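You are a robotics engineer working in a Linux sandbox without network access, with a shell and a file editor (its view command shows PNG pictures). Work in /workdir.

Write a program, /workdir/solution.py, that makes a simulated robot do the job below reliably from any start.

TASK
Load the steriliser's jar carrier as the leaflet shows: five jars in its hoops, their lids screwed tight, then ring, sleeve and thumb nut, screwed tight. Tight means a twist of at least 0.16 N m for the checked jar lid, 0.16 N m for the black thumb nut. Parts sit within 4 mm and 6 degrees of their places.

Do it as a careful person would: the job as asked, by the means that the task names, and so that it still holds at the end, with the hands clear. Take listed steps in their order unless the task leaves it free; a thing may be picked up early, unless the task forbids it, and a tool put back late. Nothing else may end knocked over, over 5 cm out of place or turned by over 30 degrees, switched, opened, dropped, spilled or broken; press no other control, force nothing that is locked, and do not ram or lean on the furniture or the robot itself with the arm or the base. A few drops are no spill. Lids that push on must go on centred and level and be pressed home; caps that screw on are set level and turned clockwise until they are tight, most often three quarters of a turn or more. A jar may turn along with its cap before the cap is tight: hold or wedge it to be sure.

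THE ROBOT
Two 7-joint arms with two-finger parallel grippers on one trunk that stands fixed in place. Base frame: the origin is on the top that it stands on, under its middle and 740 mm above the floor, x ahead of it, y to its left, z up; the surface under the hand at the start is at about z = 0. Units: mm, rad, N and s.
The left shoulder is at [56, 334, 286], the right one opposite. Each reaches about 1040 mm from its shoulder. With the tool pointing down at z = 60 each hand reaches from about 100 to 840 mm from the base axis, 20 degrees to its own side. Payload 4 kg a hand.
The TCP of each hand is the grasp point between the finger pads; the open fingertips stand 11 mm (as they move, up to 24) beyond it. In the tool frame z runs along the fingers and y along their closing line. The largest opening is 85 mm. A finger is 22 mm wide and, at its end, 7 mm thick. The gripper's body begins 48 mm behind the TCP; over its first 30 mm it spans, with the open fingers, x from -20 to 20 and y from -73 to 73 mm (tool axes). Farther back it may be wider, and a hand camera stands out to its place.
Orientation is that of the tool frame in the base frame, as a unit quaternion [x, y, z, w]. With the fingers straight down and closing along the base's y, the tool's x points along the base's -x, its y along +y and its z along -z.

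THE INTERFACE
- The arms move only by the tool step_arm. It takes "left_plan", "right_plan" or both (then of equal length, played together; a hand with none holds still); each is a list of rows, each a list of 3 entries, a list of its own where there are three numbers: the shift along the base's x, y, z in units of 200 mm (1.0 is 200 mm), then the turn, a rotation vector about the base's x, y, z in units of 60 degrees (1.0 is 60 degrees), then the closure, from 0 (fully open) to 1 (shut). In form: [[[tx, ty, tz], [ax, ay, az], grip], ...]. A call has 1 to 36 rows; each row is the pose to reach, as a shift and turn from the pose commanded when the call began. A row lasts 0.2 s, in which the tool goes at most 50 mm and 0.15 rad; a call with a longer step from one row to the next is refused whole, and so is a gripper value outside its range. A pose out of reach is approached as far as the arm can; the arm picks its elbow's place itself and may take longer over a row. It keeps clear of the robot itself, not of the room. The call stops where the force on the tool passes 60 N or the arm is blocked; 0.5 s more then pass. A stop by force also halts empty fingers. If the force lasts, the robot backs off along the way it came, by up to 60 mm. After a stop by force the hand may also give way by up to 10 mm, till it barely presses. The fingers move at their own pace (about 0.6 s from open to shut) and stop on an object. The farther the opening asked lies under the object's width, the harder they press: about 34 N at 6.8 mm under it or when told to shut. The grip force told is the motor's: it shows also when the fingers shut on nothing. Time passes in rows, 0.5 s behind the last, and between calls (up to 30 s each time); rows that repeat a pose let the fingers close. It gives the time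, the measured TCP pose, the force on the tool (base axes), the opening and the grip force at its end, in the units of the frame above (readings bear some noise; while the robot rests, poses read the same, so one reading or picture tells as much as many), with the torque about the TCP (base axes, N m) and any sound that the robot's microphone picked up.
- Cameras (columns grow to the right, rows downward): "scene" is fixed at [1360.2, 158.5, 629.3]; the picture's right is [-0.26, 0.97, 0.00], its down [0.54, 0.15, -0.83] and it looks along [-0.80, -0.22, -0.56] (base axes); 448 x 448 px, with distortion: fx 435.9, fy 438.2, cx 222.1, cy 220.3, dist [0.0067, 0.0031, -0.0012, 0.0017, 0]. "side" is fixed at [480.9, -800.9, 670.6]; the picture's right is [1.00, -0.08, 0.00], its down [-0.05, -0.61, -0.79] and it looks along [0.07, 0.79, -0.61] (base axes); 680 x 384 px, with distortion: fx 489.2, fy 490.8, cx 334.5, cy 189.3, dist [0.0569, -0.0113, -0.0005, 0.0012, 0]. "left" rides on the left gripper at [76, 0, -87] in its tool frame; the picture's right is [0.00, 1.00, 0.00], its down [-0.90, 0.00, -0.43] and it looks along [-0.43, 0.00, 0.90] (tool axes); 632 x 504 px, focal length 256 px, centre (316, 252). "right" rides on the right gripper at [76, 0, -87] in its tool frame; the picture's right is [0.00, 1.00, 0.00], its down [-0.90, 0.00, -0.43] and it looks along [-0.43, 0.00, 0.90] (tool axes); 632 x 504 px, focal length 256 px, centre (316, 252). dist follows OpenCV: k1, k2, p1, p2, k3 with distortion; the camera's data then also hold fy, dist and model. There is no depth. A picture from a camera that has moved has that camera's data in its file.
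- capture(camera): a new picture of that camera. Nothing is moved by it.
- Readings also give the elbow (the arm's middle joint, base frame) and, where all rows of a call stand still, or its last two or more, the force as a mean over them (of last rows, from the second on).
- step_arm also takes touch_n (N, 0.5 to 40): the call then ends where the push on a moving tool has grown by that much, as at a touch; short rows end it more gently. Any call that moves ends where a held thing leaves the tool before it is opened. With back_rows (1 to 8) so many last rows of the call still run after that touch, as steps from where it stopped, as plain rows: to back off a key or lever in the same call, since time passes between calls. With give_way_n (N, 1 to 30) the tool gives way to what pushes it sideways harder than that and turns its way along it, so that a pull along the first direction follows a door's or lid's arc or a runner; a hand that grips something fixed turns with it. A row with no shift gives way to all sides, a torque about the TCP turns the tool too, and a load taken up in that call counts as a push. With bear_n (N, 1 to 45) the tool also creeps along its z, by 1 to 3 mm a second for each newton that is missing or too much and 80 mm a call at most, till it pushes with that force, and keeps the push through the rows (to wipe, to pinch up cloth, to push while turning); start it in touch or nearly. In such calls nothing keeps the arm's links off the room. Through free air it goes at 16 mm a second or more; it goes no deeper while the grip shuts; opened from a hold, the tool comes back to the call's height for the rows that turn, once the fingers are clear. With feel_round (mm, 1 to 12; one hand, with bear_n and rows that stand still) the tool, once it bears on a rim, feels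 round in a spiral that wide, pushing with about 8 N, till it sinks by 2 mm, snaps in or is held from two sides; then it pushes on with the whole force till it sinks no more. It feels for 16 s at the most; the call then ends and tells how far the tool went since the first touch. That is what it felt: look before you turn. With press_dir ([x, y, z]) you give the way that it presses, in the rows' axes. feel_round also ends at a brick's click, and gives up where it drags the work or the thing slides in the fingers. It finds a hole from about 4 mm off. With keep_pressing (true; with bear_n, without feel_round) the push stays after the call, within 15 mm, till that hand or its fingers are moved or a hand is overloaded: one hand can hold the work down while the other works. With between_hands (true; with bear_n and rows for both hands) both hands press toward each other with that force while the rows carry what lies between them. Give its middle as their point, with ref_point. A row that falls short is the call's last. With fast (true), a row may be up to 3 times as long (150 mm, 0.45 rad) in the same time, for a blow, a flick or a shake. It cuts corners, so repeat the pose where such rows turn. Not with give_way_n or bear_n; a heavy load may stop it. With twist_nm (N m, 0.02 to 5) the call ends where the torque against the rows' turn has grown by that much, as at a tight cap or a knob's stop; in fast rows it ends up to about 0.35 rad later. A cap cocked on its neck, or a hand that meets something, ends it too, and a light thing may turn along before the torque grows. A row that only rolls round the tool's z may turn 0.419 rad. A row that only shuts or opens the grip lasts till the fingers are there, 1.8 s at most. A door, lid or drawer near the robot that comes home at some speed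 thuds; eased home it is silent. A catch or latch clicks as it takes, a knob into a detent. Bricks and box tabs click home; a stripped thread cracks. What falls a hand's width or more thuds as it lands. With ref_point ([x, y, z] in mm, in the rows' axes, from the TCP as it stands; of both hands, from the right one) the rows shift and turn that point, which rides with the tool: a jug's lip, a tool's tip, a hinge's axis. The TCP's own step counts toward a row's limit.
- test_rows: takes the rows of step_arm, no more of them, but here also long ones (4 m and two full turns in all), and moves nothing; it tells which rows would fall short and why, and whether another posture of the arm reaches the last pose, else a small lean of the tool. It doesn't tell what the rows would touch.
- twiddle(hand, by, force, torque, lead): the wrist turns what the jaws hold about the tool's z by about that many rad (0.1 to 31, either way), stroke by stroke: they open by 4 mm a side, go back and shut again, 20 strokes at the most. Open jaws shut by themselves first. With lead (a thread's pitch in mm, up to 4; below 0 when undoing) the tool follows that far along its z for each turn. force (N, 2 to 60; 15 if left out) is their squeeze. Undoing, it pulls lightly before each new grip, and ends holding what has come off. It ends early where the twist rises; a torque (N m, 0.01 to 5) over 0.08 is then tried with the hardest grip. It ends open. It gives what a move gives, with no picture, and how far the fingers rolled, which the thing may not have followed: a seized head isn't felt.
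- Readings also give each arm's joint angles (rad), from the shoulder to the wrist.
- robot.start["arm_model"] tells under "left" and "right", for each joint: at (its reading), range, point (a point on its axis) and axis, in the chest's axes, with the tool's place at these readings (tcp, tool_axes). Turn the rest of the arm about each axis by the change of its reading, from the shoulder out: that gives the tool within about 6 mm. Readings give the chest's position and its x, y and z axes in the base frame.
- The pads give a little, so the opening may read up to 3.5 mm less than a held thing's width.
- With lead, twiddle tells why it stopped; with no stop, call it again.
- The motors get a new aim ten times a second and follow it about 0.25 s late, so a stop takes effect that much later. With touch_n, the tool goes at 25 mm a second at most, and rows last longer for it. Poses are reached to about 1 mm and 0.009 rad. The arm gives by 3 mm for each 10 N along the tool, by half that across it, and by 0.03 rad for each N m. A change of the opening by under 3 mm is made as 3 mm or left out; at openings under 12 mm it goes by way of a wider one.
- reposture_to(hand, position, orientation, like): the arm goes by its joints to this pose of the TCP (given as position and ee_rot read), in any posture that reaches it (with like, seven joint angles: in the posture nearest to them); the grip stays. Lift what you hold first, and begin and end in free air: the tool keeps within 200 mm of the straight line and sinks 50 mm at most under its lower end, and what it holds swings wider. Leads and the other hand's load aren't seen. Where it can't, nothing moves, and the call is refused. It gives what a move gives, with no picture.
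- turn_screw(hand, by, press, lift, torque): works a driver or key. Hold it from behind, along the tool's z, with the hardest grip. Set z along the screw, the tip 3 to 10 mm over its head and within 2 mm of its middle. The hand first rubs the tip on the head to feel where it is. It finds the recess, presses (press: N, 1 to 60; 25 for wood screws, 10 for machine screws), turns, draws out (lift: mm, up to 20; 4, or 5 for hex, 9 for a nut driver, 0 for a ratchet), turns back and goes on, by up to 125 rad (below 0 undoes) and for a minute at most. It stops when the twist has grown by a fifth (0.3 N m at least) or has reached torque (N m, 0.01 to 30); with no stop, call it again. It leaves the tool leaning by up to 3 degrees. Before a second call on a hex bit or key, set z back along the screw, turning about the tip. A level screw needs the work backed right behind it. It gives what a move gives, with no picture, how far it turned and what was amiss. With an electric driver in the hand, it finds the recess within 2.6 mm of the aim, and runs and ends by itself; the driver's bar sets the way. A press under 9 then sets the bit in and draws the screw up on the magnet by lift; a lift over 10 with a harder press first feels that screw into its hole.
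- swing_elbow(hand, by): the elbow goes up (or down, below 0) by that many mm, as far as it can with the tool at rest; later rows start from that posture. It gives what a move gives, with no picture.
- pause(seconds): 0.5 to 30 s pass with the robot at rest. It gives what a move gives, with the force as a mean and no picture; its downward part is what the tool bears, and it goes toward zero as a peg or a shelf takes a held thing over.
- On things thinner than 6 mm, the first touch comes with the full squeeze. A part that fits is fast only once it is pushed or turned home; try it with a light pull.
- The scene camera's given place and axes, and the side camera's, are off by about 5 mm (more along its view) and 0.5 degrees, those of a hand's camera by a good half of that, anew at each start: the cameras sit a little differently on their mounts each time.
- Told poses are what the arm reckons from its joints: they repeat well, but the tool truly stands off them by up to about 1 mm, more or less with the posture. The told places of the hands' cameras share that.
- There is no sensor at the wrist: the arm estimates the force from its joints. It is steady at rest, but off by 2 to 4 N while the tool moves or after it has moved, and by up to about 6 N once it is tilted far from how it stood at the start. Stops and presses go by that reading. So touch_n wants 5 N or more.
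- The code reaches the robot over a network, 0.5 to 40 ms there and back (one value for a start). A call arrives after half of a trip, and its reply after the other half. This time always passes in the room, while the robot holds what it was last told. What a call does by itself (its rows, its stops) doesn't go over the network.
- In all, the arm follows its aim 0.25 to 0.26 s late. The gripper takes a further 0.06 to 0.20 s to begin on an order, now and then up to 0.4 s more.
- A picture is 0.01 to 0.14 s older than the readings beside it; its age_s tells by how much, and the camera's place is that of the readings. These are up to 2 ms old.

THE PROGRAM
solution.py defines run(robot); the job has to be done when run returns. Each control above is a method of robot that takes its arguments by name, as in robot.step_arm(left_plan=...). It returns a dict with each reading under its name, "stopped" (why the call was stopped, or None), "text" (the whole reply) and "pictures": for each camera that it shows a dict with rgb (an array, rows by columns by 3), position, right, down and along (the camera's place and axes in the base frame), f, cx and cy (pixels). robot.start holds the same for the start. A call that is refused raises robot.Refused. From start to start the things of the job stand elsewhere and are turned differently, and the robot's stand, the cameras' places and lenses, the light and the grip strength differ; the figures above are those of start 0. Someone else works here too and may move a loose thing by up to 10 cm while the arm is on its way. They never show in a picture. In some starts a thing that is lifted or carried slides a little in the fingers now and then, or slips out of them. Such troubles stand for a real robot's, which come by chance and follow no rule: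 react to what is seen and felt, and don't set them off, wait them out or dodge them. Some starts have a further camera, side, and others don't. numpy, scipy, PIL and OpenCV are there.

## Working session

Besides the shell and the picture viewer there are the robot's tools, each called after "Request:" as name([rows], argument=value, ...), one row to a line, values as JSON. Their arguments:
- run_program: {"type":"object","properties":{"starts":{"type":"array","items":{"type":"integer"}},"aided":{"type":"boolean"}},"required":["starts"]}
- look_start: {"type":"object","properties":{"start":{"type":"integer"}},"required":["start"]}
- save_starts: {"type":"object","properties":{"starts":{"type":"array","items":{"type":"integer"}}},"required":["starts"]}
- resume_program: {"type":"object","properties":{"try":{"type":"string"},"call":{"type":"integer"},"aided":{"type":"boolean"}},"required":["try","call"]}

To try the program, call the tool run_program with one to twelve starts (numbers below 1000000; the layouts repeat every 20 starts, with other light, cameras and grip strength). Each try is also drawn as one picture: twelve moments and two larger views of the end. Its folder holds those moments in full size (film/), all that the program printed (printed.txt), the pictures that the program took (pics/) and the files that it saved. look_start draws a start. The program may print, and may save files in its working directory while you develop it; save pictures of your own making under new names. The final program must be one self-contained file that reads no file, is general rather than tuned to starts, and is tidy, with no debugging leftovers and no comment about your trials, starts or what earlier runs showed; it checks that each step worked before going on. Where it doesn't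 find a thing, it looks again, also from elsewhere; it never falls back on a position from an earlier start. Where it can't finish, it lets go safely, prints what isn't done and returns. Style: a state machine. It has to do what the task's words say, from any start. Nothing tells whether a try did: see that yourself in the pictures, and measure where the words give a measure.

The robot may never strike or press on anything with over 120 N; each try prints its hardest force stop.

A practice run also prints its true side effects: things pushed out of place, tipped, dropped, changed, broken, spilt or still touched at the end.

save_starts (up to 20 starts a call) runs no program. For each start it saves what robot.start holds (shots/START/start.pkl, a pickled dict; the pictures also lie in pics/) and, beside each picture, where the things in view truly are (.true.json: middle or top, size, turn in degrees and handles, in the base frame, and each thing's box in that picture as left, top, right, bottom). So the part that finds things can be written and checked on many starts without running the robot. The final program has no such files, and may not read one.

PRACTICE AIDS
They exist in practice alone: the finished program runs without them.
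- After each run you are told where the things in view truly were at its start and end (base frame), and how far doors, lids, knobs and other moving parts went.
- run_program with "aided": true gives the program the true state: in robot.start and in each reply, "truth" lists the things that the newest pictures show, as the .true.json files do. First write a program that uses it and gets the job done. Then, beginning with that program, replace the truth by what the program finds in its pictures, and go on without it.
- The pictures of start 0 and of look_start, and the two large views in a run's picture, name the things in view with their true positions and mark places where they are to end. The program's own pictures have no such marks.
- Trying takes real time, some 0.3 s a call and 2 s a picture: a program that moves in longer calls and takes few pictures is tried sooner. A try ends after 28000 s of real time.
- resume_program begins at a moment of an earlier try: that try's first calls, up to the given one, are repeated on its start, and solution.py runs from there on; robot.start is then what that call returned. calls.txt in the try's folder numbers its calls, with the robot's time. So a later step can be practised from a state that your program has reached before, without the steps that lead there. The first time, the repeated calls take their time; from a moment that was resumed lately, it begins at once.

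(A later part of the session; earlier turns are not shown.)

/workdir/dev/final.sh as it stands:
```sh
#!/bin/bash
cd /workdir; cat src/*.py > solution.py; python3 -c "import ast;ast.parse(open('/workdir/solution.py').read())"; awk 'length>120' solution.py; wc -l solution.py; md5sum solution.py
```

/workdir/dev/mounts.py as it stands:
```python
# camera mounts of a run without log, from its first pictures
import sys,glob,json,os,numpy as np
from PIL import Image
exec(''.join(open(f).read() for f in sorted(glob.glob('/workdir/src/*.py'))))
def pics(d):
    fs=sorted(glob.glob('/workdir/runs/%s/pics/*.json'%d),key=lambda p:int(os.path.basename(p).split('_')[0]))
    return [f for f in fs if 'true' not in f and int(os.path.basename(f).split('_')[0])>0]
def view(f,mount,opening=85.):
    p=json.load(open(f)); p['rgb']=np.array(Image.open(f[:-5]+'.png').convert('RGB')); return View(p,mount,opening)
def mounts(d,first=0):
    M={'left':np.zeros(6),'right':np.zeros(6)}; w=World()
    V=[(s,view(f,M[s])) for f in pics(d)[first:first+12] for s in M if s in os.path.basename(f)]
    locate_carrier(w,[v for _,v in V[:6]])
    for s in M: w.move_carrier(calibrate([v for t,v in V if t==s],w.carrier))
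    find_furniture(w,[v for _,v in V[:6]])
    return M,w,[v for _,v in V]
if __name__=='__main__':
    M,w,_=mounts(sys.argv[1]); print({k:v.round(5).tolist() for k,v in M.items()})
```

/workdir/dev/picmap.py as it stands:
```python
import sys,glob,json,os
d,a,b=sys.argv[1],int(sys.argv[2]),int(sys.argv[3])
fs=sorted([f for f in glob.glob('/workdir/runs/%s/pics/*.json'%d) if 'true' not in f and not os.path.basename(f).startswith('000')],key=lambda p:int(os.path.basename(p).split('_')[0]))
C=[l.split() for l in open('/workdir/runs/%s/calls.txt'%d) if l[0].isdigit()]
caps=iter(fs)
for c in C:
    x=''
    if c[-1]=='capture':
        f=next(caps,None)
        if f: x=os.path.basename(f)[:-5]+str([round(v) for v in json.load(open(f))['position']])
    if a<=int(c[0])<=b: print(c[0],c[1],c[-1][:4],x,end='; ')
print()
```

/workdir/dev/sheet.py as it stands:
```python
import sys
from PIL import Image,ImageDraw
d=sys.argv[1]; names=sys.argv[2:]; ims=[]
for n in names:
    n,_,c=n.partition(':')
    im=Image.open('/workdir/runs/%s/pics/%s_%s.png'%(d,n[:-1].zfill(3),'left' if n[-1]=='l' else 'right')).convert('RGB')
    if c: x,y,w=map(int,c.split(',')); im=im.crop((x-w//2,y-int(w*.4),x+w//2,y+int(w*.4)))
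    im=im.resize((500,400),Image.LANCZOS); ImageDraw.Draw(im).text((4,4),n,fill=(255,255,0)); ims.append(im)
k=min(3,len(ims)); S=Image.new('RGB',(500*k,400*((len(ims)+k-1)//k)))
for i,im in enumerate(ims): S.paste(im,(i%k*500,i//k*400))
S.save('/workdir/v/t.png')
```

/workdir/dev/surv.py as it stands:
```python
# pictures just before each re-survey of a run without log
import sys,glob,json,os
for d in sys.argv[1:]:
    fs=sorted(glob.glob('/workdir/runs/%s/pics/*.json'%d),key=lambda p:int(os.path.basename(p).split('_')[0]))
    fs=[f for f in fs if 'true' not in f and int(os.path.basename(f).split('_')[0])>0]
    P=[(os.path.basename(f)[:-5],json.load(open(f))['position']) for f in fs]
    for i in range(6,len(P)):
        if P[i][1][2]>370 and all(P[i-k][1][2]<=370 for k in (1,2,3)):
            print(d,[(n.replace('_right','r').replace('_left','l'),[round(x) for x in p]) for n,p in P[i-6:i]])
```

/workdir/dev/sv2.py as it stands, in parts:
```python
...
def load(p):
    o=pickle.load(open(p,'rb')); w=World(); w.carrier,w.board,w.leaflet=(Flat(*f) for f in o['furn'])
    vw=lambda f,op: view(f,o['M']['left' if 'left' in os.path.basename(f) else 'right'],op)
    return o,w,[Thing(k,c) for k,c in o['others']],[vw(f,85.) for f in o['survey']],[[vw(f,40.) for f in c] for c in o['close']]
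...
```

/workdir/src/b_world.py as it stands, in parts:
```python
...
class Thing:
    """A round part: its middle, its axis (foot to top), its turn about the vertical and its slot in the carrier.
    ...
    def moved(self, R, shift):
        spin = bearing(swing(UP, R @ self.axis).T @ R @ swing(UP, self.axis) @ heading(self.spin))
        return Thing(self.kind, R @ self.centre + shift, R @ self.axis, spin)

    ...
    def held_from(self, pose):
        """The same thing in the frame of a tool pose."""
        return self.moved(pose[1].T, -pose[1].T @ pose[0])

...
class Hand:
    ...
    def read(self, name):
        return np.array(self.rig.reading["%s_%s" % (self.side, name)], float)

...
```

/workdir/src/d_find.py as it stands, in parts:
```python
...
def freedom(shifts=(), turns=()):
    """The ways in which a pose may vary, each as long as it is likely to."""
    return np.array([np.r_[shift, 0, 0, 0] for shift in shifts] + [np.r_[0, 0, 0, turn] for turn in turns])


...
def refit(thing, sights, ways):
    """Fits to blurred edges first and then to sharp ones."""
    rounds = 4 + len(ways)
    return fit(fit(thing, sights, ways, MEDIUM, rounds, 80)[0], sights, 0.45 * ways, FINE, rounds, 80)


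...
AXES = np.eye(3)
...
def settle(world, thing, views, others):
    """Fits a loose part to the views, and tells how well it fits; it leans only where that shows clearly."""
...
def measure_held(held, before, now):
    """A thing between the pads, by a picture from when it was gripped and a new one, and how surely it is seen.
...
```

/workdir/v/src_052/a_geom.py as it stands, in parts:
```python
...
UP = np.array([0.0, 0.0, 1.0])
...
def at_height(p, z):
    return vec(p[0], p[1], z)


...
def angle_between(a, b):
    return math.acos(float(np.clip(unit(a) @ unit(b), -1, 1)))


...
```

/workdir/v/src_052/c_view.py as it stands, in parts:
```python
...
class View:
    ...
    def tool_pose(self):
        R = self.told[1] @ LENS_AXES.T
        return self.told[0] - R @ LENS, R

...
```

View /workdir/v/t.png

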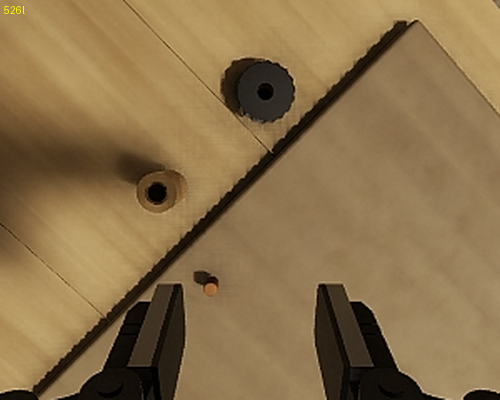

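```bash
cd /workdir && bash dev/final.sh && python3 dev/undef.py solution.py | tail -8; grep -n "staged\|LOG(\|_TRUTH\|truth\|open(" solution.py; cp solution.py v/solution_060.py; rm -rf v/src_060; cp -r src v/src_060
```

```text
2538 solution.py
ff2099e25b48b149b23cd870fdaced95  solution.py
unused local ways clamp
unused local crossed clamp
unused local slant clamp
unused local shoulder laying
unused local yaw hover_over
unused globals {'Outline', 'run'}
unused attrs set()
undefined attrs set()
```

Request:
run_program(starts=[336,337,338,339,340,341,342,343,344,345,346,347])

```text
start 336: the program ran to its end; ended at 1322 s after 702 calls; force stops 0; side effects: none; picture: runs/060_start336/film.png
truly, at the start (base frame, mm): jar carrier middle [463.0, -10.0, 92.0], turned 45.0 degrees; small rillettes jar middle [258.0, -370.0, 27.0], turned -41.0 degrees; small rillettes jar middle [469.0, -290.0, 45.0], turned -46.0 degrees; small rillettes jar middle [318.0, -108.0, 45.0], turned -95.0 degrees; small rillettes jar middle [297.0, -212.0, 45.0], turned -152.0 degrees; small rillettes jar middle [395.0, -159.0, 45.0], turned 35.0 degrees; clamping ring middle [598.0, 223.0, 23.0], turned 141.0 degrees; wooden sleeve middle [798.0, 179.0, 20.0], turned 109.0 degrees; checked jar lid middle [555.0, -159.0, 17.0], turned 45.0 degrees; checked jar lid middle [583.0, -92.0, 17.0], turned 135.0 degrees; checked jar lid middle [691.0, 108.0, 17.0], turned 34.0 degrees; checked jar lid middle [735.0, 22.0, 17.0], turned 45.0 degrees; checked jar lid middle [756.0, 303.0, 5.0], turned -94.0 degrees; black thumb nut middle [823.0, 84.0, 21.0], turned 73.0 degrees; leaflet middle [293.0, 232.0, 133.0], turned 45.0 degrees; jar board middle [488.0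, -35.0, 13.0], turned 45.0 degrees
truly, at the end (base frame, mm): jar carrier middle [464.0, -11.0, 92.0], turned 45.0 degrees; small rillettes jar middle [475.0, -76.0, 53.0], turned 30.0 degrees; small rillettes jar middle [530.0, -22.0, 53.0], turned -141.0 degrees; small rillettes jar middle [495.0, 48.0, 53.0], turned -129.0 degrees; small rillettes jar middle [406.0, -41.0, 53.0], turned -162.0 degrees; small rillettes jar middle [418.0, 36.0, 53.0], turned -16.0 degrees; clamping ring middle [463.0, -10.0, 99.0], turned 117.0 degrees; wooden sleeve middle [464.0, -11.0, 130.0], turned 122.0 degrees; checked jar lid middle [475.0, -76.0, 83.0], turned 107.0 degrees; checked jar lid middle [406.0, -41.0, 83.0], turned 134.0 degrees; checked jar lid middle [495.0, 48.0, 83.0], turned 100.0 degrees; checked jar lid middle [418.0, 36.0, 83.0], turned 33.0 degrees; checked jar lid middle [530.0, -22.0, 83.0], turned -54.0 degrees; black thumb nut middle [464.0, -11.0, 160.0], turned 46.0 degrees; cheese mill presser middle [194.0, 725.0, 352.0], slid to -0.0 (shut 0.0, open 38.0); cheese mill lid middle [179.0, 740.0, 383.0], turned to -0.0 degrees (shut 0.0, open 100.0)
truly, parts that move: cheese mill presser slides from 0 (shut) to 38 (open) mm: -0 at the start, -0 to -0 on the way, -0 at the end; cheese mill lid turns from 0 (shut) to 100 (open) degrees: -0 at the start, -0 to -0 on the way, -0 at the end
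The carrier is loaded. Twists in N m: lid 0.50, lid 0.50, lid 0.50, lid 0.50, lid 0.50, nut 0.25

start 337: the program ran to its end; ended at 1349 s after 713 calls; force stops 0; side effects: none; picture: runs/060_start337/film.png
truly, at the start (base frame, mm): jar carrier middle [522.0, 23.0, 92.0], turned -137.0 degrees; small rillettes jar middle [310.0, -120.0, 45.0], turned -105.0 degrees; small rillettes jar middle [457.0, -298.0, 45.0], turned 53.0 degrees; small rillettes jar middle [523.0, -184.0, 45.0], turned 45.0 degrees; small rillettes jar middle [304.0, -349.0, 27.0], turned 136.0 degrees; small rillettes jar middle [397.0, -177.0, 45.0], turned -147.0 degrees; clamping ring middle [669.0, 146.0, 23.0], turned 45.0 degrees; wooden sleeve middle [800.0, 253.0, 20.0], turned -41.0 degrees; checked jar lid middle [590.0, -124.0, 17.0], turned 45.0 degrees; checked jar lid middle [656.0, -76.0, 17.0], turned 126.0 degrees; checked jar lid middle [716.0, -20.0, 17.0], turned 75.0 degrees; checked jar lid middle [771.0, 57.0, 17.0], turned 45.0 degrees; checked jar lid middle [871.0, 224.0, 5.0], turned 154.0 degrees; black thumb nut middle [739.0, 306.0, 9.0], turned 167.0 degrees; leaflet middle [253.0, 207.0, 133.0], turned 58.0 degrees; jar board middle [523.0, 0.0, 13.0], turned 45.0 degrees
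truly, at the end (base frame, mm): jar carrier middle [523.0, 23.0, 92.0], turned -137.0 degrees; small rillettes jar middle [492.0, -35.0, 53.0], turned -158.0 degrees; small rillettes jar middle [583.0, 51.0, 53.0], turned -100.0 degrees; small rillettes jar middle [459.0, 35.0, 53.0], turned -38.0 degrees; small rillettes jar middle [569.0, -25.0, 53.0], turned 170.0 degrees; small rillettes jar middle [514.0, 90.0, 53.0], turned 86.0 degrees; clamping ring middle [523.0, 23.0, 99.0], turned 78.0 degrees; wooden sleeve middle [523.0, 23.0, 130.0], turned -66.0 degrees; checked jar lid middle [492.0, -35.0, 83.0], turned 138.0 degrees; checked jar lid middle [459.0, 35.0, 83.0], turned -160.0 degrees; checked jar lid middle [569.0, -25.0, 83.0], turned -148.0 degrees; checked jar lid middle [514.0, 90.0, 83.0], turned 152.0 degrees; checked jar lid middle [583.0, 51.0, 83.0], turned -109.0 degrees; black thumb nut middle [523.0, 23.0, 160.0], turned 134.0 degrees; cheese mill presser middle [229.0, 760.0, 352.0], slid to -0.0 (shut 0.0, open 38.0); cheese mill lid middle [214.0, 775.0, 383.0], turned to -0.0 degrees (shut 0.0, open 100.0)
truly, parts that move: cheese mill presser slides from 0 (shut) to 38 (open) mm: -0 at the start, -0 to -0 on the way, -0 at the end; cheese mill lid turns from 0 (shut) to 100 (open) degrees: -0 at the start, -0 to -0 on the way, -0 at the end
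The carrier is loaded. Twists in N m: lid 0.36, lid 0.50, lid 0.50, lid 0.50, lid 0.35, nut 0.25

start 338: the program ran to its end; ended at 1459 s after 770 calls; force stops 0; side effects: none; picture: runs/060_start338/film.png
truly, at the start (base frame, mm): jar carrier middle [428.0, 25.0, 92.0], turned 45.0 degrees; small rillettes jar middle [244.0, -362.0, 27.0], turned 140.0 degrees; small rillettes jar middle [304.0, -78.0, 45.0], turned -38.0 degrees; small rillettes jar middle [279.0, -201.0, 45.0], turned 100.0 degrees; small rillettes jar middle [172.0, -291.0, 27.0], turned -45.0 degrees; small rillettes jar middle [444.0, -215.0, 45.0], turned 1.0 degrees; clamping ring middle [619.0, 173.0, 23.0], turned -33.0 degrees; wooden sleeve middle [718.0, 251.0, 20.0], turned -55.0 degrees; checked jar lid middle [520.0, -124.0, 17.0], turned 45.0 degrees; checked jar lid middle [580.0, -63.0, 17.0], turned 45.0 degrees; checked jar lid middle [640.0, -3.0, 17.0], turned 45.0 degrees; checked jar lid middle [728.0, 37.0, 17.0], turned -27.0 degrees; checked jar lid middle [760.0, 117.0, 17.0], turned 45.0 degrees; black thumb nut middle [800.0, 166.0, 9.0], turned 132.0 degrees; leaflet middle [212.0, 181.0, 133.0], turned 42.0 degrees; jar board middle [453.0, 0.0, 13.0], turned 45.0 degrees
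truly, at the end (base frame, mm): jar carrier middle [429.0, 25.0, 92.0], turned 45.0 degrees; small rillettes jar middle [495.0, 14.0, 53.0], turned 98.0 degrees; small rillettes jar middle [383.0, 72.0, 53.0], turned -123.0 degrees; small rillettes jar middle [460.0, 84.0, 53.0], turned 94.0 degrees; small rillettes jar middle [440.0, -40.0, 53.0], turned 34.0 degrees; small rillettes jar middle [371.0, -5.0, 53.0], turned -155.0 degrees; clamping ring middle [429.0, 25.0, 99.0], turned -27.0 degrees; wooden sleeve middle [429.0, 25.0, 130.0], turned -51.0 degrees; checked jar lid middle [371.0, -5.0, 83.0], turned 32.0 degrees; checked jar lid middle [440.0, -40.0, 83.0], turned 155.0 degrees; checked jar lid middle [383.0, 72.0, 83.0], turned -180.0 degrees; checked jar lid middle [460.0, 84.0, 83.0], turned -23.0 degrees; checked jar lid middle [495.0, 14.0, 83.0], turned 154.0 degrees; black thumb nut middle [429.0, 25.0, 160.0], turned 134.0 degrees; cheese mill middle [143.0, 759.0, 245.0], turned -135.0 degrees; nutcracker lever middle [288.0, 864.0, 286.0], turned to 0.0 degrees (shut 0.0, open 77.0)
truly, parts that move: nutcracker lever turns from 0 (shut) to 77 (open) degrees: 0 at the start, 0 to 0 on the way, 0 at the end
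insert: the lid has shifted in the fingers
The carrier is loaded. Twists in N m: lid 0.50, lid 0.50, lid 0.50, lid 0.50, lid 0.50, nut 0.25

start 339: the program ran to its end; ended at 1390 s after 701 calls; force stops 0; side effects: none; picture: runs/060_start339/film.png
truly, at the start (base frame, mm): jar carrier middle [463.0, -10.0, 92.0], turned 45.0 degrees; small rillettes jar middle [299.0, -326.0, 45.0], turned 14.0 degrees; small rillettes jar middle [442.0, -298.0, 45.0], turned -69.0 degrees; small rillettes jar middle [488.0, -219.0, 45.0], turned 45.0 degrees; small rillettes jar middle [296.0, -202.0, 45.0], turned 39.0 degrees; small rillettes jar middle [330.0, -88.0, 45.0], turned -122.0 degrees; clamping ring middle [564.0, 186.0, 23.0], turned 123.0 degrees; wooden sleeve middle [805.0, 211.0, 20.0], turned -27.0 degrees; checked jar lid middle [555.0, -159.0, 17.0], turned 45.0 degrees; checked jar lid middle [615.0, -99.0, 17.0], turned 45.0 degrees; checked jar lid middle [700.0, -74.0, 15.0], turned -12.0 degrees; checked jar lid middle [670.0, 26.0, 17.0], turned -166.0 degrees; checked jar lid middle [854.0, 88.0, 12.0], turned -162.0 degrees; black thumb nut middle [745.0, 248.0, 9.0], turned 113.0 degrees; leaflet middle [250.0, 206.0, 133.0], turned 35.0 degrees; jar board middle [488.0, -35.0, 13.0], turned 45.0 degrees
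truly, at the end (base frame, mm): jar carrier middle [464.0, -10.0, 92.0], turned 45.0 degrees; small rillettes jar middle [475.0, -76.0, 53.0], turned -101.0 degrees; small rillettes jar middle [530.0, -20.0, 53.0], turned -167.0 degrees; small rillettes jar middle [494.0, 49.0, 53.0], turned 34.0 degrees; small rillettes jar middle [405.0, -39.0, 53.0], turned 30.0 degrees; small rillettes jar middle [418.0, 36.0, 53.0], turned 169.0 degrees; clamping ring middle [464.0, -10.0, 99.0], turned 115.0 degrees; wooden sleeve middle [464.0, -11.0, 130.0], turned -39.0 degrees; checked jar lid middle [405.0, -39.0, 83.0], turned 33.0 degrees; checked jar lid middle [475.0, -76.0, 83.0], turned 106.0 degrees; checked jar lid middle [530.0, -20.0, 83.0], turned -43.0 degrees; checked jar lid middle [494.0, 49.0, 83.0], turned -1.0 degrees; checked jar lid middle [418.0, 36.0, 83.0], turned -173.0 degrees; black thumb nut middle [464.0, -10.0, 160.0], turned 114.0 degrees; cheese mill middle [178.0, 723.0, 245.0], turned -135.0 degrees; cheese dish middle [116.0, 661.0, 140.0], turned -135.0 degrees
insert: the lid has shifted in the fingers
The carrier is loaded. Twists in N m: lid 0.50, lid 0.50, lid 0.40, lid 0.50, lid 0.52, nut 0.25

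start 340: the program ran to its end; ended at 1437 s after 754 calls; force stops 0; side effects: none; picture: runs/060_start340/film.png
truly, at the start (base frame, mm): jar carrier middle [463.0, -10.0, 92.0], turned 45.0 degrees; small rillettes jar middle [308.0, -126.0, 45.0], turned 91.0 degrees; small rillettes jar middle [258.0, -248.0, 45.0], turned -28.0 degrees; small rillettes jar middle [488.0, -219.0, 45.0], turned 45.0 degrees; small rillettes jar middle [329.0, -309.0, 45.0], turned -168.0 degrees; small rillettes jar middle [357.0, -207.0, 45.0], turned 15.0 degrees; clamping ring middle [567.0, 197.0, 23.0], turned 42.0 degrees; wooden sleeve middle [865.0, 90.0, 20.0], turned 64.0 degrees; checked jar lid middle [555.0, -159.0, 17.0], turned 45.0 degrees; checked jar lid middle [631.0, -111.0, 17.0], turned -144.0 degrees; checked jar lid middle [685.0, 77.0, 17.0], turned -48.0 degrees; checked jar lid middle [761.0, -11.0, 15.0], turned -89.0 degrees; checked jar lid middle [787.0, 316.0, 5.0], turned -33.0 degrees; black thumb nut middle [705.0, 252.0, 11.0], turned -80.0 degrees; jar board middle [488.0, -35.0, 13.0], turned 45.0 degrees; leaflet middle [275.0, 186.0, 133.0], turned 42.0 degrees
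truly, at the end (base frame, mm): jar carrier middle [463.0, -10.0, 92.0], turned 45.0 degrees; small rillettes jar middle [417.0, 36.0, 53.0], turned -24.0 degrees; small rillettes jar middle [473.0, -76.0, 53.0], turned -158.0 degrees; small rillettes jar middle [492.0, 49.0, 53.0], turned -102.0 degrees; small rillettes jar middle [529.0, -21.0, 53.0], turned 34.0 degrees; small rillettes jar middle [404.0, -39.0, 53.0], turned -55.0 degrees; clamping ring middle [464.0, -10.0, 99.0], turned 44.0 degrees; wooden sleeve middle [463.0, -10.0, 130.0], turned 83.0 degrees; checked jar lid middle [404.0, -39.0, 83.0], turned 30.0 degrees; checked jar lid middle [473.0, -76.0, 83.0], turned 58.0 degrees; checked jar lid middle [417.0, 36.0, 83.0], turned 87.0 degrees; checked jar lid middle [492.0, 49.0, 83.0], turned 30.0 degrees; checked jar lid middle [529.0, -21.0, 83.0], turned 73.0 degrees; black thumb nut middle [463.0, -10.0, 160.0], turned -80.0 degrees; cheese mill middle [178.0, 723.0, 245.0], turned -135.0 degrees; cheese dish middle [116.0, 661.0, 140.0], turned -135.0 degrees
The carrier is loaded. Twists in N m: lid 0.50, lid 0.28, lid 0.58, lid 0.55, lid 0.50, nut 0.25

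start 341: the program ran to its end; ended at 1202 s after 549 calls; force stops 0; side effects: none; picture: runs/060_start341/film.png
truly, at the start (base frame, mm): jar carrier middle [534.0, 60.0, 92.0], turned 45.0 degrees; small rillettes jar middle [383.0, -266.0, 45.0], turned 58.0 degrees; small rillettes jar middle [639.0, -74.0, 45.0], turned 135.0 degrees; small rillettes jar middle [583.0, -131.0, 45.0], turned -54.0 degrees; small rillettes jar middle [335.0, -170.0, 45.0], turned 143.0 degrees; small rillettes jar middle [467.0, -120.0, 45.0], turned 45.0 degrees; clamping ring middle [704.0, 181.0, 23.0], turned 45.0 degrees; wooden sleeve middle [923.0, 128.0, 9.0], turned -119.0 degrees; checked jar lid middle [366.0, -83.0, 17.0], turned -168.0 degrees; checked jar lid middle [686.0, -28.0, 17.0], turned 45.0 degrees; checked jar lid middle [762.0, 24.0, 17.0], turned 141.0 degrees; checked jar lid middle [856.0, 80.0, 14.0], turned 140.0 degrees; checked jar lid middle [752.0, 425.0, 5.0], turned -11.0 degrees; black thumb nut middle [857.0, 294.0, 9.0], turned -96.0 degrees; leaflet middle [308.0, 216.0, 133.0], turned 50.0 degrees; jar board middle [559.0, 36.0, 13.0], turned 45.0 degrees
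truly, at the end (base frame, mm): jar carrier middle [534.0, 61.0, 92.0], turned 45.0 degrees; small rillettes jar middle [600.0, 51.0, 53.0], turned 57.0 degrees; small rillettes jar middle [456.0, -208.0, 45.0], turned 156.0 degrees; small rillettes jar middle [565.0, 119.0, 53.0], turned -109.0 degrees; small rillettes jar middle [545.0, -3.0, 53.0], turned 44.0 degrees; small rillettes jar middle [476.0, 30.0, 53.0], turned 41.0 degrees; clamping ring middle [704.0, 181.0, 23.0], turned 45.0 degrees; wooden sleeve middle [923.0, 128.0, 9.0], turned -119.0 degrees; checked jar lid middle [545.0, -3.0, 83.0], turned -102.0 degrees; checked jar lid middle [476.0, 30.0, 83.0], turned 88.0 degrees; checked jar lid middle [456.0, -208.0, 77.0], turned -158.0 degrees; checked jar lid middle [856.0, 80.0, 14.0], turned 140.0 degrees; checked jar lid middle [565.0, 119.0, 83.0], turned 59.0 degrees; black thumb nut middle [857.0, 294.0, 9.0], turned -96.0 degrees; cheese mill middle [249.0, 794.0, 245.0], turned -135.0 degrees; spinner lid middle [-5.0, 627.0, 243.0], turned to -0.0 degrees (shut 0.0, open 95.0)
truly, parts that move: spinner lid turns from 0 (shut) to 95 (open) degrees: -0 at the start, -0 to -0 on the way, -0 at the end
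insert: the lid does not go down in its place
fetch: the jar is no longer where it was
fetch: the jar is no longer where it was
Not done: 1 jar not fitted, 2 lid not fitted, 1 ring not fitted, 1 sleeve not fitted, 1 nut not fitted, lid not tight, lid not tight, lid not tight

start 342: the program ran to its end; ended at 1150 s after 603 calls; force stops 0; side effects: none; picture: runs/060_start342/film.png
truly, at the start (base frame, mm): jar carrier middle [497.0, -46.0, 92.0], turned 91.0 degrees; small rillettes jar middle [501.0, -232.0, 45.0], turned -100.0 degrees; small rillettes jar middle [698.0, -251.0, 45.0], turned -104.0 degrees; small rillettes jar middle [687.0, -343.0, 45.0], turned -146.0 degrees; small rillettes jar middle [541.0, -355.0, 45.0], turned -153.0 degrees; small rillettes jar middle [672.0, -166.0, 45.0], turned -97.0 degrees; clamping ring middle [527.0, 161.0, 23.0], turned 91.0 degrees; wooden sleeve middle [451.0, 264.0, 32.0], turned -75.0 degrees; checked jar lid middle [650.0, -72.0, 17.0], turned -16.0 degrees; checked jar lid middle [665.0, 3.0, 17.0], turned 91.0 degrees; checked jar lid middle [664.0, 88.0, 17.0], turned 91.0 degrees; checked jar lid middle [662.0, 173.0, 17.0], turned 91.0 degrees; checked jar lid middle [685.0, 346.0, 5.0], turned 111.0 degrees; black thumb nut middle [614.0, 359.0, 9.0], turned 176.0 degrees; leaflet middle [211.0, 17.0, 133.0], turned 82.0 degrees; jar board middle [532.0, -45.0, 13.0], turned 91.0 degrees
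truly, at the end (base frame, mm): jar carrier middle [496.0, -46.0, 92.0], turned 91.0 degrees; small rillettes jar middle [429.0, -47.0, 53.0], turned -169.0 degrees; small rillettes jar middle [477.0, -109.0, 53.0], turned -112.0 degrees; small rillettes jar middle [551.0, -84.0, 53.0], turned 148.0 degrees; small rillettes jar middle [547.0, -6.0, 53.0], turned 50.0 degrees; small rillettes jar middle [472.0, 16.0, 53.0], turned 119.0 degrees; clamping ring middle [495.0, -45.0, 99.0], turned 91.0 degrees; wooden sleeve middle [496.0, -46.0, 130.0], turned -95.0 degrees; checked jar lid middle [429.0, -47.0, 83.0], turned 47.0 degrees; checked jar lid middle [472.0, 16.0, 83.0], turned -134.0 degrees; checked jar lid middle [547.0, -6.0, 83.0], turned -132.0 degrees; checked jar lid middle [477.0, -109.0, 83.0], turned -73.0 degrees; checked jar lid middle [551.0, -84.0, 83.0], turned -156.0 degrees; black thumb nut middle [496.0, -46.0, 160.0], turned 178.0 degrees
The carrier is loaded. Twists in N m: lid 0.50, lid 0.50, lid 0.50, lid 0.50, lid 0.50, nut 0.25

start 343: the program ran to its end; ended at 1245 s after 665 calls; force stops 0; side effects: none; picture: runs/060_start343/film.png
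truly, at the start (base frame, mm): jar carrier middle [502.0, 23.0, 92.0], turned 44.0 degrees; small rillettes jar middle [412.0, -325.0, 45.0], turned -163.0 degrees; small rillettes jar middle [456.0, -231.0, 45.0], turned 47.0 degrees; small rillettes jar middle [524.0, -186.0, 45.0], turned 44.0 degrees; small rillettes jar middle [339.0, -238.0, 45.0], turned 98.0 degrees; small rillettes jar middle [408.0, -130.0, 45.0], turned -45.0 degrees; clamping ring middle [640.0, 185.0, 23.0], turned 40.0 degrees; wooden sleeve middle [731.0, 328.0, 20.0], turned 69.0 degrees; checked jar lid middle [592.0, -127.0, 17.0], turned 44.0 degrees; checked jar lid middle [678.0, -84.0, 17.0], turned -43.0 degrees; checked jar lid middle [714.0, -8.0, 17.0], turned 44.0 degrees; checked jar lid middle [751.0, 75.0, 17.0], turned -10.0 degrees; checked jar lid middle [826.0, 137.0, 17.0], turned 77.0 degrees; black thumb nut middle [857.0, 235.0, 9.0], turned 121.0 degrees; leaflet middle [324.0, 233.0, 133.0], turned 40.0 degrees; jar board middle [527.0, -2.0, 13.0], turned 44.0 degrees
truly, at the end (base frame, mm): jar carrier middle [503.0, 23.0, 92.0], turned 44.0 degrees; small rillettes jar middle [511.0, -43.0, 53.0], turned 96.0 degrees; small rillettes jar middle [445.0, -7.0, 53.0], turned -7.0 degrees; small rillettes jar middle [533.0, 83.0, 53.0], turned -83.0 degrees; small rillettes jar middle [569.0, 12.0, 53.0], turned 82.0 degrees; small rillettes jar middle [456.0, 70.0, 53.0], turned -160.0 degrees; clamping ring middle [503.0, 24.0, 99.0], turned 44.0 degrees; wooden sleeve middle [502.0, 23.0, 130.0], turned 23.0 degrees; checked jar lid middle [445.0, -7.0, 83.0], turned 135.0 degrees; checked jar lid middle [511.0, -43.0, 83.0], turned 31.0 degrees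; checked jar lid middle [456.0, 70.0, 83.0], turned -179.0 degrees; checked jar lid middle [533.0, 83.0, 83.0], turned 159.0 degrees; checked jar lid middle [569.0, 12.0, 83.0], turned 175.0 degrees; black thumb nut middle [503.0, 23.0, 160.0], turned 123.0 degrees; cheese mill middle [214.0, 759.0, 245.0], turned -135.0 degrees; cheese dish middle [152.0, 697.0, 140.0], turned -135.0 degrees
The carrier is loaded. Twists in N m: lid 0.50, lid 0.50, lid 0.50, lid 0.50, lid 0.50, nut 0.25

start 344: the program ran to its end; ended at 1310 s after 704 calls; force stops 0; side effects: none; picture: runs/060_start344/film.png
truly, at the start (base frame, mm): jar carrier middle [463.0, -10.0, 92.0], turned 45.0 degrees; small rillettes jar middle [331.0, -325.0, 45.0], turned 69.0 degrees; small rillettes jar middle [413.0, -284.0, 45.0], turned -54.0 degrees; small rillettes jar middle [489.0, -201.0, 45.0], turned 34.0 degrees; small rillettes jar middle [274.0, -228.0, 45.0], turned -51.0 degrees; small rillettes jar middle [281.0, -128.0, 45.0], turned 136.0 degrees; clamping ring middle [633.0, 110.0, 23.0], turned 45.0 degrees; wooden sleeve middle [779.0, 207.0, 20.0], turned 64.0 degrees; checked jar lid middle [555.0, -159.0, 17.0], turned 45.0 degrees; checked jar lid middle [615.0, -99.0, 17.0], turned 45.0 degrees; checked jar lid middle [681.0, -65.0, 17.0], turned -122.0 degrees; checked jar lid middle [752.0, 9.0, 17.0], turned -33.0 degrees; checked jar lid middle [680.0, 308.0, 5.0], turned 138.0 degrees; black thumb nut middle [795.0, 96.0, 21.0], turned 130.0 degrees; leaflet middle [242.0, 193.0, 133.0], turned 44.0 degrees; jar board middle [488.0, -35.0, 13.0], turned 45.0 degrees
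truly, at the end (base frame, mm): jar carrier middle [464.0, -10.0, 92.0], turned 45.0 degrees; small rillettes jar middle [476.0, -75.0, 53.0], turned -45.0 degrees; small rillettes jar middle [494.0, 49.0, 53.0], turned -166.0 degrees; small rillettes jar middle [418.0, 38.0, 53.0], turned -61.0 degrees; small rillettes jar middle [530.0, -20.0, 53.0], turned -145.0 degrees; small rillettes jar middle [406.0, -39.0, 53.0], turned 25.0 degrees; clamping ring middle [465.0, -10.0, 99.0], turned 44.0 degrees; wooden sleeve middle [465.0, -10.0, 130.0], turned 35.0 degrees; checked jar lid middle [406.0, -39.0, 83.0], turned 33.0 degrees; checked jar lid middle [476.0, -75.0, 83.0], turned 15.0 degrees; checked jar lid middle [418.0, 38.0, 83.0], turned -74.0 degrees; checked jar lid middle [530.0, -20.0, 83.0], turned 137.0 degrees; checked jar lid middle [494.0, 49.0, 83.0], turned -161.0 degrees; black thumb nut middle [464.0, -10.0, 160.0], turned 134.0 degrees; cheese mill middle [178.0, 723.0, 245.0], turned -135.0 degrees; cheese dish middle [116.0, 661.0, 140.0], turned -135.0 degrees
The carrier is loaded. Twists in N m: lid 0.50, lid 0.50, lid 0.50, lid 0.50, lid 0.50, nut 0.25

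start 345: the program ran to its end; ended at 1251 s after 648 calls; force stops 0; side effects: none; picture: runs/060_start345/film.png
truly, at the start (base frame, mm): jar carrier middle [431.0, -47.0, 92.0], turned 46.0 degrees; small rillettes jar middle [314.0, -392.0, 45.0], turned 50.0 degrees; small rillettes jar middle [398.0, -316.0, 45.0], turned 46.0 degrees; small rillettes jar middle [356.0, -232.0, 45.0], turned 24.0 degrees; small rillettes jar middle [253.0, -162.0, 45.0], turned -73.0 degrees; small rillettes jar middle [246.0, -332.0, 45.0], turned 107.0 degrees; clamping ring middle [600.0, 75.0, 23.0], turned 46.0 degrees; wooden sleeve middle [677.0, 218.0, 20.0], turned 78.0 degrees; checked jar lid middle [554.0, -203.0, 17.0], turned 125.0 degrees; checked jar lid middle [584.0, -134.0, 17.0], turned 46.0 degrees; checked jar lid middle [643.0, -73.0, 17.0], turned 46.0 degrees; checked jar lid middle [703.0, -13.0, 17.0], turned 46.0 degrees; checked jar lid middle [762.0, 48.0, 17.0], turned 46.0 degrees; black thumb nut middle [819.0, 110.0, 9.0], turned 12.0 degrees; leaflet middle [247.0, 192.0, 133.0], turned 52.0 degrees; jar board middle [456.0, -72.0, 13.0], turned 46.0 degrees
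truly, at the end (base frame, mm): jar carrier middle [431.0, -47.0, 92.0], turned 45.0 degrees; small rillettes jar middle [498.0, -56.0, 53.0], turned 15.0 degrees; small rillettes jar middle [374.0, -78.0, 53.0], turned -97.0 degrees; small rillettes jar middle [384.0, 0.0, 53.0], turned -15.0 degrees; small rillettes jar middle [462.0, 13.0, 53.0], turned -125.0 degrees; small rillettes jar middle [442.0, -111.0, 53.0], turned -20.0 degrees; clamping ring middle [431.0, -46.0, 99.0], turned 45.0 degrees; wooden sleeve middle [432.0, -47.0, 130.0], turned 53.0 degrees; checked jar lid middle [442.0, -111.0, 83.0], turned 114.0 degrees; checked jar lid middle [374.0, -78.0, 83.0], turned 62.0 degrees; checked jar lid middle [384.0, 0.0, 83.0], turned 106.0 degrees; checked jar lid middle [498.0, -56.0, 83.0], turned -145.0 degrees; checked jar lid middle [462.0, 13.0, 83.0], turned 93.0 degrees; black thumb nut middle [431.0, -47.0, 160.0], turned 30.0 degrees; cheese mill presser middle [159.0, 690.0, 352.0], slid to -0.0 (shut 0.0, open 38.0); cheese mill lid middle [144.0, 705.0, 383.0], turned to -0.0 degrees (shut 0.0, open 100.0)
truly, parts that move: cheese mill presser slides from 0 (shut) to 38 (open) mm: -0 at the start, -0 to -0 on the way, -0 at the end; cheese mill lid turns from 0 (shut) to 100 (open) degrees: -0 at the start, -0 to -0 on the way, -0 at the end
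The carrier is loaded. Twists in N m: lid 0.50, lid 0.50, lid 0.50, lid 0.50, lid 0.50, nut 0.25

start 346: the program ran to its end; ended at 1209 s after 627 calls; force stops 0; side effects: none; picture: runs/060_start346/film.png
truly, at the start (base frame, mm): jar carrier middle [485.0, -130.0, 92.0], turned 90.0 degrees; small rillettes jar middle [676.0, -428.0, 45.0], turned -108.0 degrees; small rillettes jar middle [650.0, -345.0, 45.0], turned 90.0 degrees; small rillettes jar middle [650.0, -260.0, 45.0], turned 90.0 degrees; small rillettes jar middle [571.0, -453.0, 45.0], turned 121.0 degrees; small rillettes jar middle [565.0, -305.0, 45.0], turned 90.0 degrees; clamping ring middle [505.0, 102.0, 23.0], turned 92.0 degrees; wooden sleeve middle [669.0, 261.0, 20.0], turned -5.0 degrees; checked jar lid middle [669.0, -187.0, 17.0], turned 9.0 degrees; checked jar lid middle [480.0, -310.0, 17.0], turned 21.0 degrees; checked jar lid middle [655.0, 0.0, 17.0], turned 90.0 degrees; checked jar lid middle [655.0, 85.0, 17.0], turned 90.0 degrees; checked jar lid middle [562.0, 231.0, 13.0], turned -179.0 degrees; black thumb nut middle [492.0, 247.0, 9.0], turned -13.0 degrees; jar board middle [520.0, -130.0, 13.0], turned 90.0 degrees; leaflet middle [185.0, -43.0, 133.0], turned 94.0 degrees
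truly, at the end (base frame, mm): jar carrier middle [485.0, -130.0, 92.0], turned 90.0 degrees; small rillettes jar middle [540.0, -168.0, 53.0], turned 153.0 degrees; small rillettes jar middle [466.0, -192.0, 53.0], turned -37.0 degrees; small rillettes jar middle [463.0, -68.0, 53.0], turned 2.0 degrees; small rillettes jar middle [537.0, -91.0, 53.0], turned 39.0 degrees; small rillettes jar middle [418.0, -130.0, 53.0], turned 21.0 degrees; clamping ring middle [484.0, -130.0, 99.0], turned 90.0 degrees; wooden sleeve middle [485.0, -130.0, 130.0], turned -7.0 degrees; checked jar lid middle [466.0, -192.0, 83.0], turned 56.0 degrees; checked jar lid middle [418.0, -130.0, 83.0], turned -173.0 degrees; checked jar lid middle [463.0, -68.0, 83.0], turned 177.0 degrees; checked jar lid middle [537.0, -91.0, 83.0], turned 109.0 degrees; checked jar lid middle [540.0, -168.0, 83.0], turned -60.0 degrees; black thumb nut middle [485.0, -130.0, 160.0], turned -26.0 degrees
The carrier is loaded. Twists in N m: lid 0.50, lid 0.50, lid 0.50, lid 0.50, lid 0.50, nut 0.25

start 347: the program ran to its end; ended at 1414 s after 746 calls; force stops 0; side effects: none; picture: runs/060_start347/film.png
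truly, at the start (base frame, mm): jar carrier middle [463.0, -10.0, 92.0], turned 45.0 degrees; small rillettes jar middle [343.0, -364.0, 45.0], turned 73.0 degrees; small rillettes jar middle [267.0, -211.0, 45.0], turned 147.0 degrees; small rillettes jar middle [505.0, -215.0, 45.0], turned -145.0 degrees; small rillettes jar middle [312.0, -135.0, 45.0], turned -13.0 degrees; small rillettes jar middle [412.0, -249.0, 45.0], turned -69.0 degrees; clamping ring middle [633.0, 110.0, 23.0], turned 45.0 degrees; wooden sleeve middle [761.0, 223.0, 20.0], turned -63.0 degrees; checked jar lid middle [555.0, -159.0, 17.0], turned 45.0 degrees; checked jar lid middle [615.0, -99.0, 17.0], turned 45.0 degrees; checked jar lid middle [675.0, -39.0, 17.0], turned 45.0 degrees; checked jar lid middle [528.0, 168.0, 17.0], turned -132.0 degrees; checked jar lid middle [668.0, 248.0, 17.0], turned -156.0 degrees; black thumb nut middle [813.0, 169.0, 9.0], turned 6.0 degrees; jar board middle [488.0, -35.0, 13.0], turned 45.0 degrees; leaflet middle [266.0, 196.0, 133.0], turned 44.0 degrees
truly, at the end (base frame, mm): jar carrier middle [464.0, -10.0, 92.0], turned 45.0 degrees; small rillettes jar middle [530.0, -19.0, 53.0], turned 65.0 degrees; small rillettes jar middle [476.0, -75.0, 53.0], turned 76.0 degrees; small rillettes jar middle [495.0, 49.0, 53.0], turned 72.0 degrees; small rillettes jar middle [419.0, 36.0, 53.0], turned -110.0 degrees; small rillettes jar middle [405.0, -39.0, 53.0], turned -107.0 degrees; clamping ring middle [465.0, -10.0, 99.0], turned 44.0 degrees; wooden sleeve middle [464.0, -10.0, 130.0], turned -81.0 degrees; checked jar lid middle [405.0, -39.0, 83.0], turned 136.0 degrees; checked jar lid middle [476.0, -75.0, 83.0], turned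 104.0 degrees; checked jar lid middle [530.0, -19.0, 83.0], turned -163.0 degrees; checked jar lid middle [495.0, 49.0, 83.0], turned -102.0 degrees; checked jar lid middle [419.0, 36.0, 83.0], turned 69.0 degrees; black thumb nut middle [464.0, -10.0, 160.0], turned 6.0 degrees; cheese mill middle [178.0, 723.0, 245.0], turned -135.0 degrees; cheese dish middle [116.0, 661.0, 140.0], turned -135.0 degrees
The carrier is loaded. Twists in N m: lid 0.50, lid 0.50, lid 0.35, lid 0.50, lid 0.50, nut 0.25
```

```bash
cd /workdir; python3 dev/surv.py 060_start341 | cut -c1-330; python3 dev/picmap.py 060_start341 262 345
```

```text
060_start341 [('378r', [561, -197, 178]), ('383r', [561, -197, 123]), ('385r', [564, 88, 209]), ('394r', [568, 82, 191]), ('415r', [489, -63, 328]), ('417r', [488, -147, 327])]
060_start341 [('449r', [449, -116, 408]), ('451r', [503, 4, 302]), ('453r', [586, 18, 303]), ('457r', [418, -150, 277]), ('459r', [375, -183, 328]), ('461r', [448, -141, 328])]
060_start341 [('532r', [524, -4, 303]), ('534r', [596, 37, 303]), ('537r', [478, -294, 268]), ('539r', [511, -262, 212]), ('541r', [506, -252, 328]), ('543r', [423, -266, 328])]
262 433.2 step ; 263 433.2 capt 297_right[586, 18, 302]; 264 438.2 repo ; 265 440.3 repo ; 266 444.0 repo ; 267 444.1 capt 302_left[503, 118, 301]; 268 445.0 step ; 269 445.0 capt 304_left[585, 104, 301]; 270 448.7 step ; 271 451.2 repo ; 272 452.6 repo ; 273 452.6 capt 308_left[674, 469, 218]; 274 453.6 step ; 275 453.7 capt 310_left[713, 491, 165]; 276 454.8 step ; 277 456.4 step ; 278 458.2 step ; 279 458.2 capt 314_left[714, 491, 109]; 280 462.4 step ; 281 462.4 capt 316_left[545, 194, 206]; 282 463.5 step ; 283 465.3 step ; 284 466.0 step ; 285 468.3 step ; 286 470.0 step ; 287 470.7 step ; 288 472.3 step ; 289 473.9 step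 ; 290 474.6 step ; 291 476.9 step ; 292 478.6 step ; 293 479.4 step ; 294 480.7 step ; 295 482.3 step ; 296 483.0 step ; 297 485.3 step ; 298 486.9 step ; 299 487.6 step ; 300 489.2 step ; 301 490.8 step ; 302 491.5 step ; 303 494.2 step ; 304 495.8 step ; 305 496.5 step ; 306 497.8 step ; 307 499.6 step ; 308 500.3 step ; 309 501.7 repo ; 310 503.0 repo ; 311 503.0 capt 348_left[567, 117, 301]; 312 504.1 step ; 313 504.1 capt 350_left[595, 38, 301]; 314 506.6 step ; 315 508.8 repo ; 316 510.3 repo ; 317 510.3 capt 354_left[773, 73, 245]; 318 511.6 step ; 319 511.6 capt 356_left[799, 34, 192]; 320 512.6 step ; 321 514.1 step ; 322 516.0 step ; 323 519.4 step ; 324 520.6 step ; 325 521.7 step ; 326 522.6 step ; 327 524.9 repo ; 328 527.7 repo ; 329 530.5 repo ; 330 533.9 repo ; 331 536.4 repo ; 332 536.5 capt 370_right[524, -5, 303]; 333 537.5 step ; 334 537.5 capt 372_right[597, 36, 303]; 335 539.6 step ; 336 543.4 repo ; 337 544.7 repo ; 338 544.7 capt 376_right[518, -208, 231]; 339 546.5 step ; 340 546.5 capt 378_right[561, -197, 178]; 341 547.5 step ; 342 549.0 step ; 343 550.9 step ; 344 550.9 capt 383_right[561, -197, 123]; 345 555.1 step ; 
```

```bash
cd /workdir && python3 dev/picmap.py 060_start341 345 382; python3 dev/sheet.py 060_start341 385r:316,260,330 394r:316,260,330 415r:316,230,330 417r:316,230,330 451r:316,230,330 457r:316,230,330
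```

```text
345 555.1 step ; 346 555.1 capt 385_right[564, 88, 209]; 347 556.3 step ; 348 558.0 step ; 349 560.1 step ; 350 560.9 repo ; 351 562.0 step ; 352 579.1 step ; 353 579.9 repo ; 354 579.9 capt 394_right[568, 82, 191]; 355 581.0 step ; 356 585.4 step ; 357 586.9 paus ; 358 588.0 step ; 359 589.5 paus ; 360 591.3 step ; 361 592.8 paus ; 362 594.6 step ; 363 596.1 paus ; 364 597.6 step ; 365 599.1 paus ; 366 600.9 step ; 367 602.4 paus ; 368 604.2 step ; 369 605.7 paus ; 370 606.7 step ; 371 608.0 step ; 372 609.6 step ; 373 611.9 repo ; 374 611.9 capt 415_right[489, -63, 328]; 375 613.5 step ; 376 613.6 capt 417_right[488, -147, 327]; 377 615.5 repo ; 378 615.5 capt 419_right[542, -319, 396]; 379 621.6 repo ; 380 621.6 capt 421_right[584, -306, 394]; 381 624.2 repo ; 382 624.3 capt 423_right[559, -158, 408]; 
```

View /workdir/v/t.png

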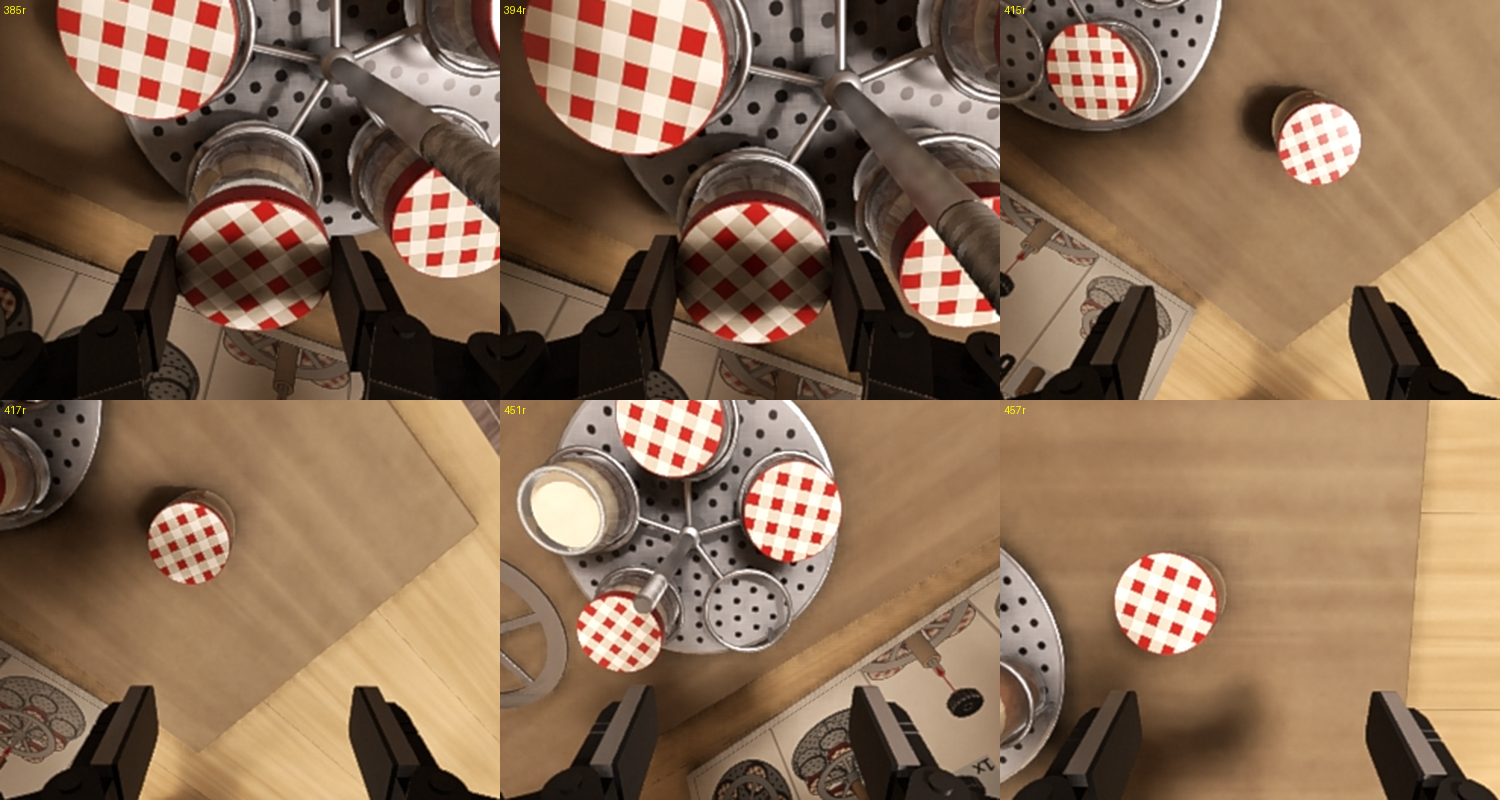

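```bash
cd /workdir && cat > dev/s341.py <<'EOF'
exec(open('/workdir/dev/mounts.py').read().split("if __name__")[0])
import pickle
Thing.__repr__=lambda self:"%s at (%.1f, %.1f, %.1f), tilted %.1f" % (self.kind, *self.centre, math.degrees(self.tilt))
d='060_start341'
try: M,w=pickle.load(open('/tmp/s341.pkl','rb'))
except Exception: M,w,_=mounts(d); pickle.dump((M,w),open('/tmp/s341.pkl','wb'))
V=lambda n,o=51.:view('/workdir/runs/%s/pics/%03d_%s.json'%(d,int(n[:-1]),'left' if n[-1]=='l' else 'right'),M['left' if n[-1]=='l' else 'right'],o)
if __name__=='__main__':
  lid,v=settle(w,Thing('lid',(486,-190,17.25)),[V('376r',66),V('378r',66)],[]); print(lid,v)
  g=V('383r'); print('tool',g.tool_pose()[0])
  lid,v=settle(w,Thing('lid',at_height(g.tool_pose()[0],17.25)),[V('376r',66),V('378r',66)],[]); print(lid,v)
  held=lid.held_from(g.tool_pose()); held.centre[1]=0; print(held)
  for n in '385r','394r':
    v=V(n); p,R=v.tool_pose(); h,val=measure_held(held,g,v); print(n,p,math.degrees(angle_between(R[:,2],-UP)),h,val,h.moved(R,p), h.moved(R,p).foot)
    print('   free fit',refit(held.moved(R,p),[(v,v.clear)],freedom(AXES*1.5,AXES[:2]*.1)))
EOF
python3 dev/s341.py; python3 dev/sheet.py 060_start341 383r:316,300,200 385r:316,300,200 394r:316,300,200
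```

```text
lid at (484.5, -186.6, 17.2), tilted 0.0 0.036753201247929676
tool [ 541.78396828 -123.39532943   35.85325382]
lid at (541.0, -122.8, 17.2), tilted 0.0 1.1034988083215225
lid at (-0.8, 0.0, 18.6), tilted 179.9
385r [490.24194233 107.70734907 121.98936981] 0.29247276659978544 lid at (-0.8, 0.0, 18.6), tilted 179.9 0.8024846911430359 lid at (489.4, 107.9, 103.4), tilted 0.2 [489.39580679 107.92998494  98.13873366]
   free fit (lid at (488.6, 108.2, 102.1), tilted 2.2, 0.9738534362500407)
394r [495.07004131 103.26051513 104.21730477] 1.3558710473324775 lid at (-2.0, -0.1, 15.8), tilted 174.5 0.48720072197594794 lid at (493.2, 104.2, 88.4), tilted 5.9 [492.69501637 104.47360164  83.17654576]
   free fit (lid at (492.5, 104.4, 87.2), tilted 8.1, 1.014937774570581)
```

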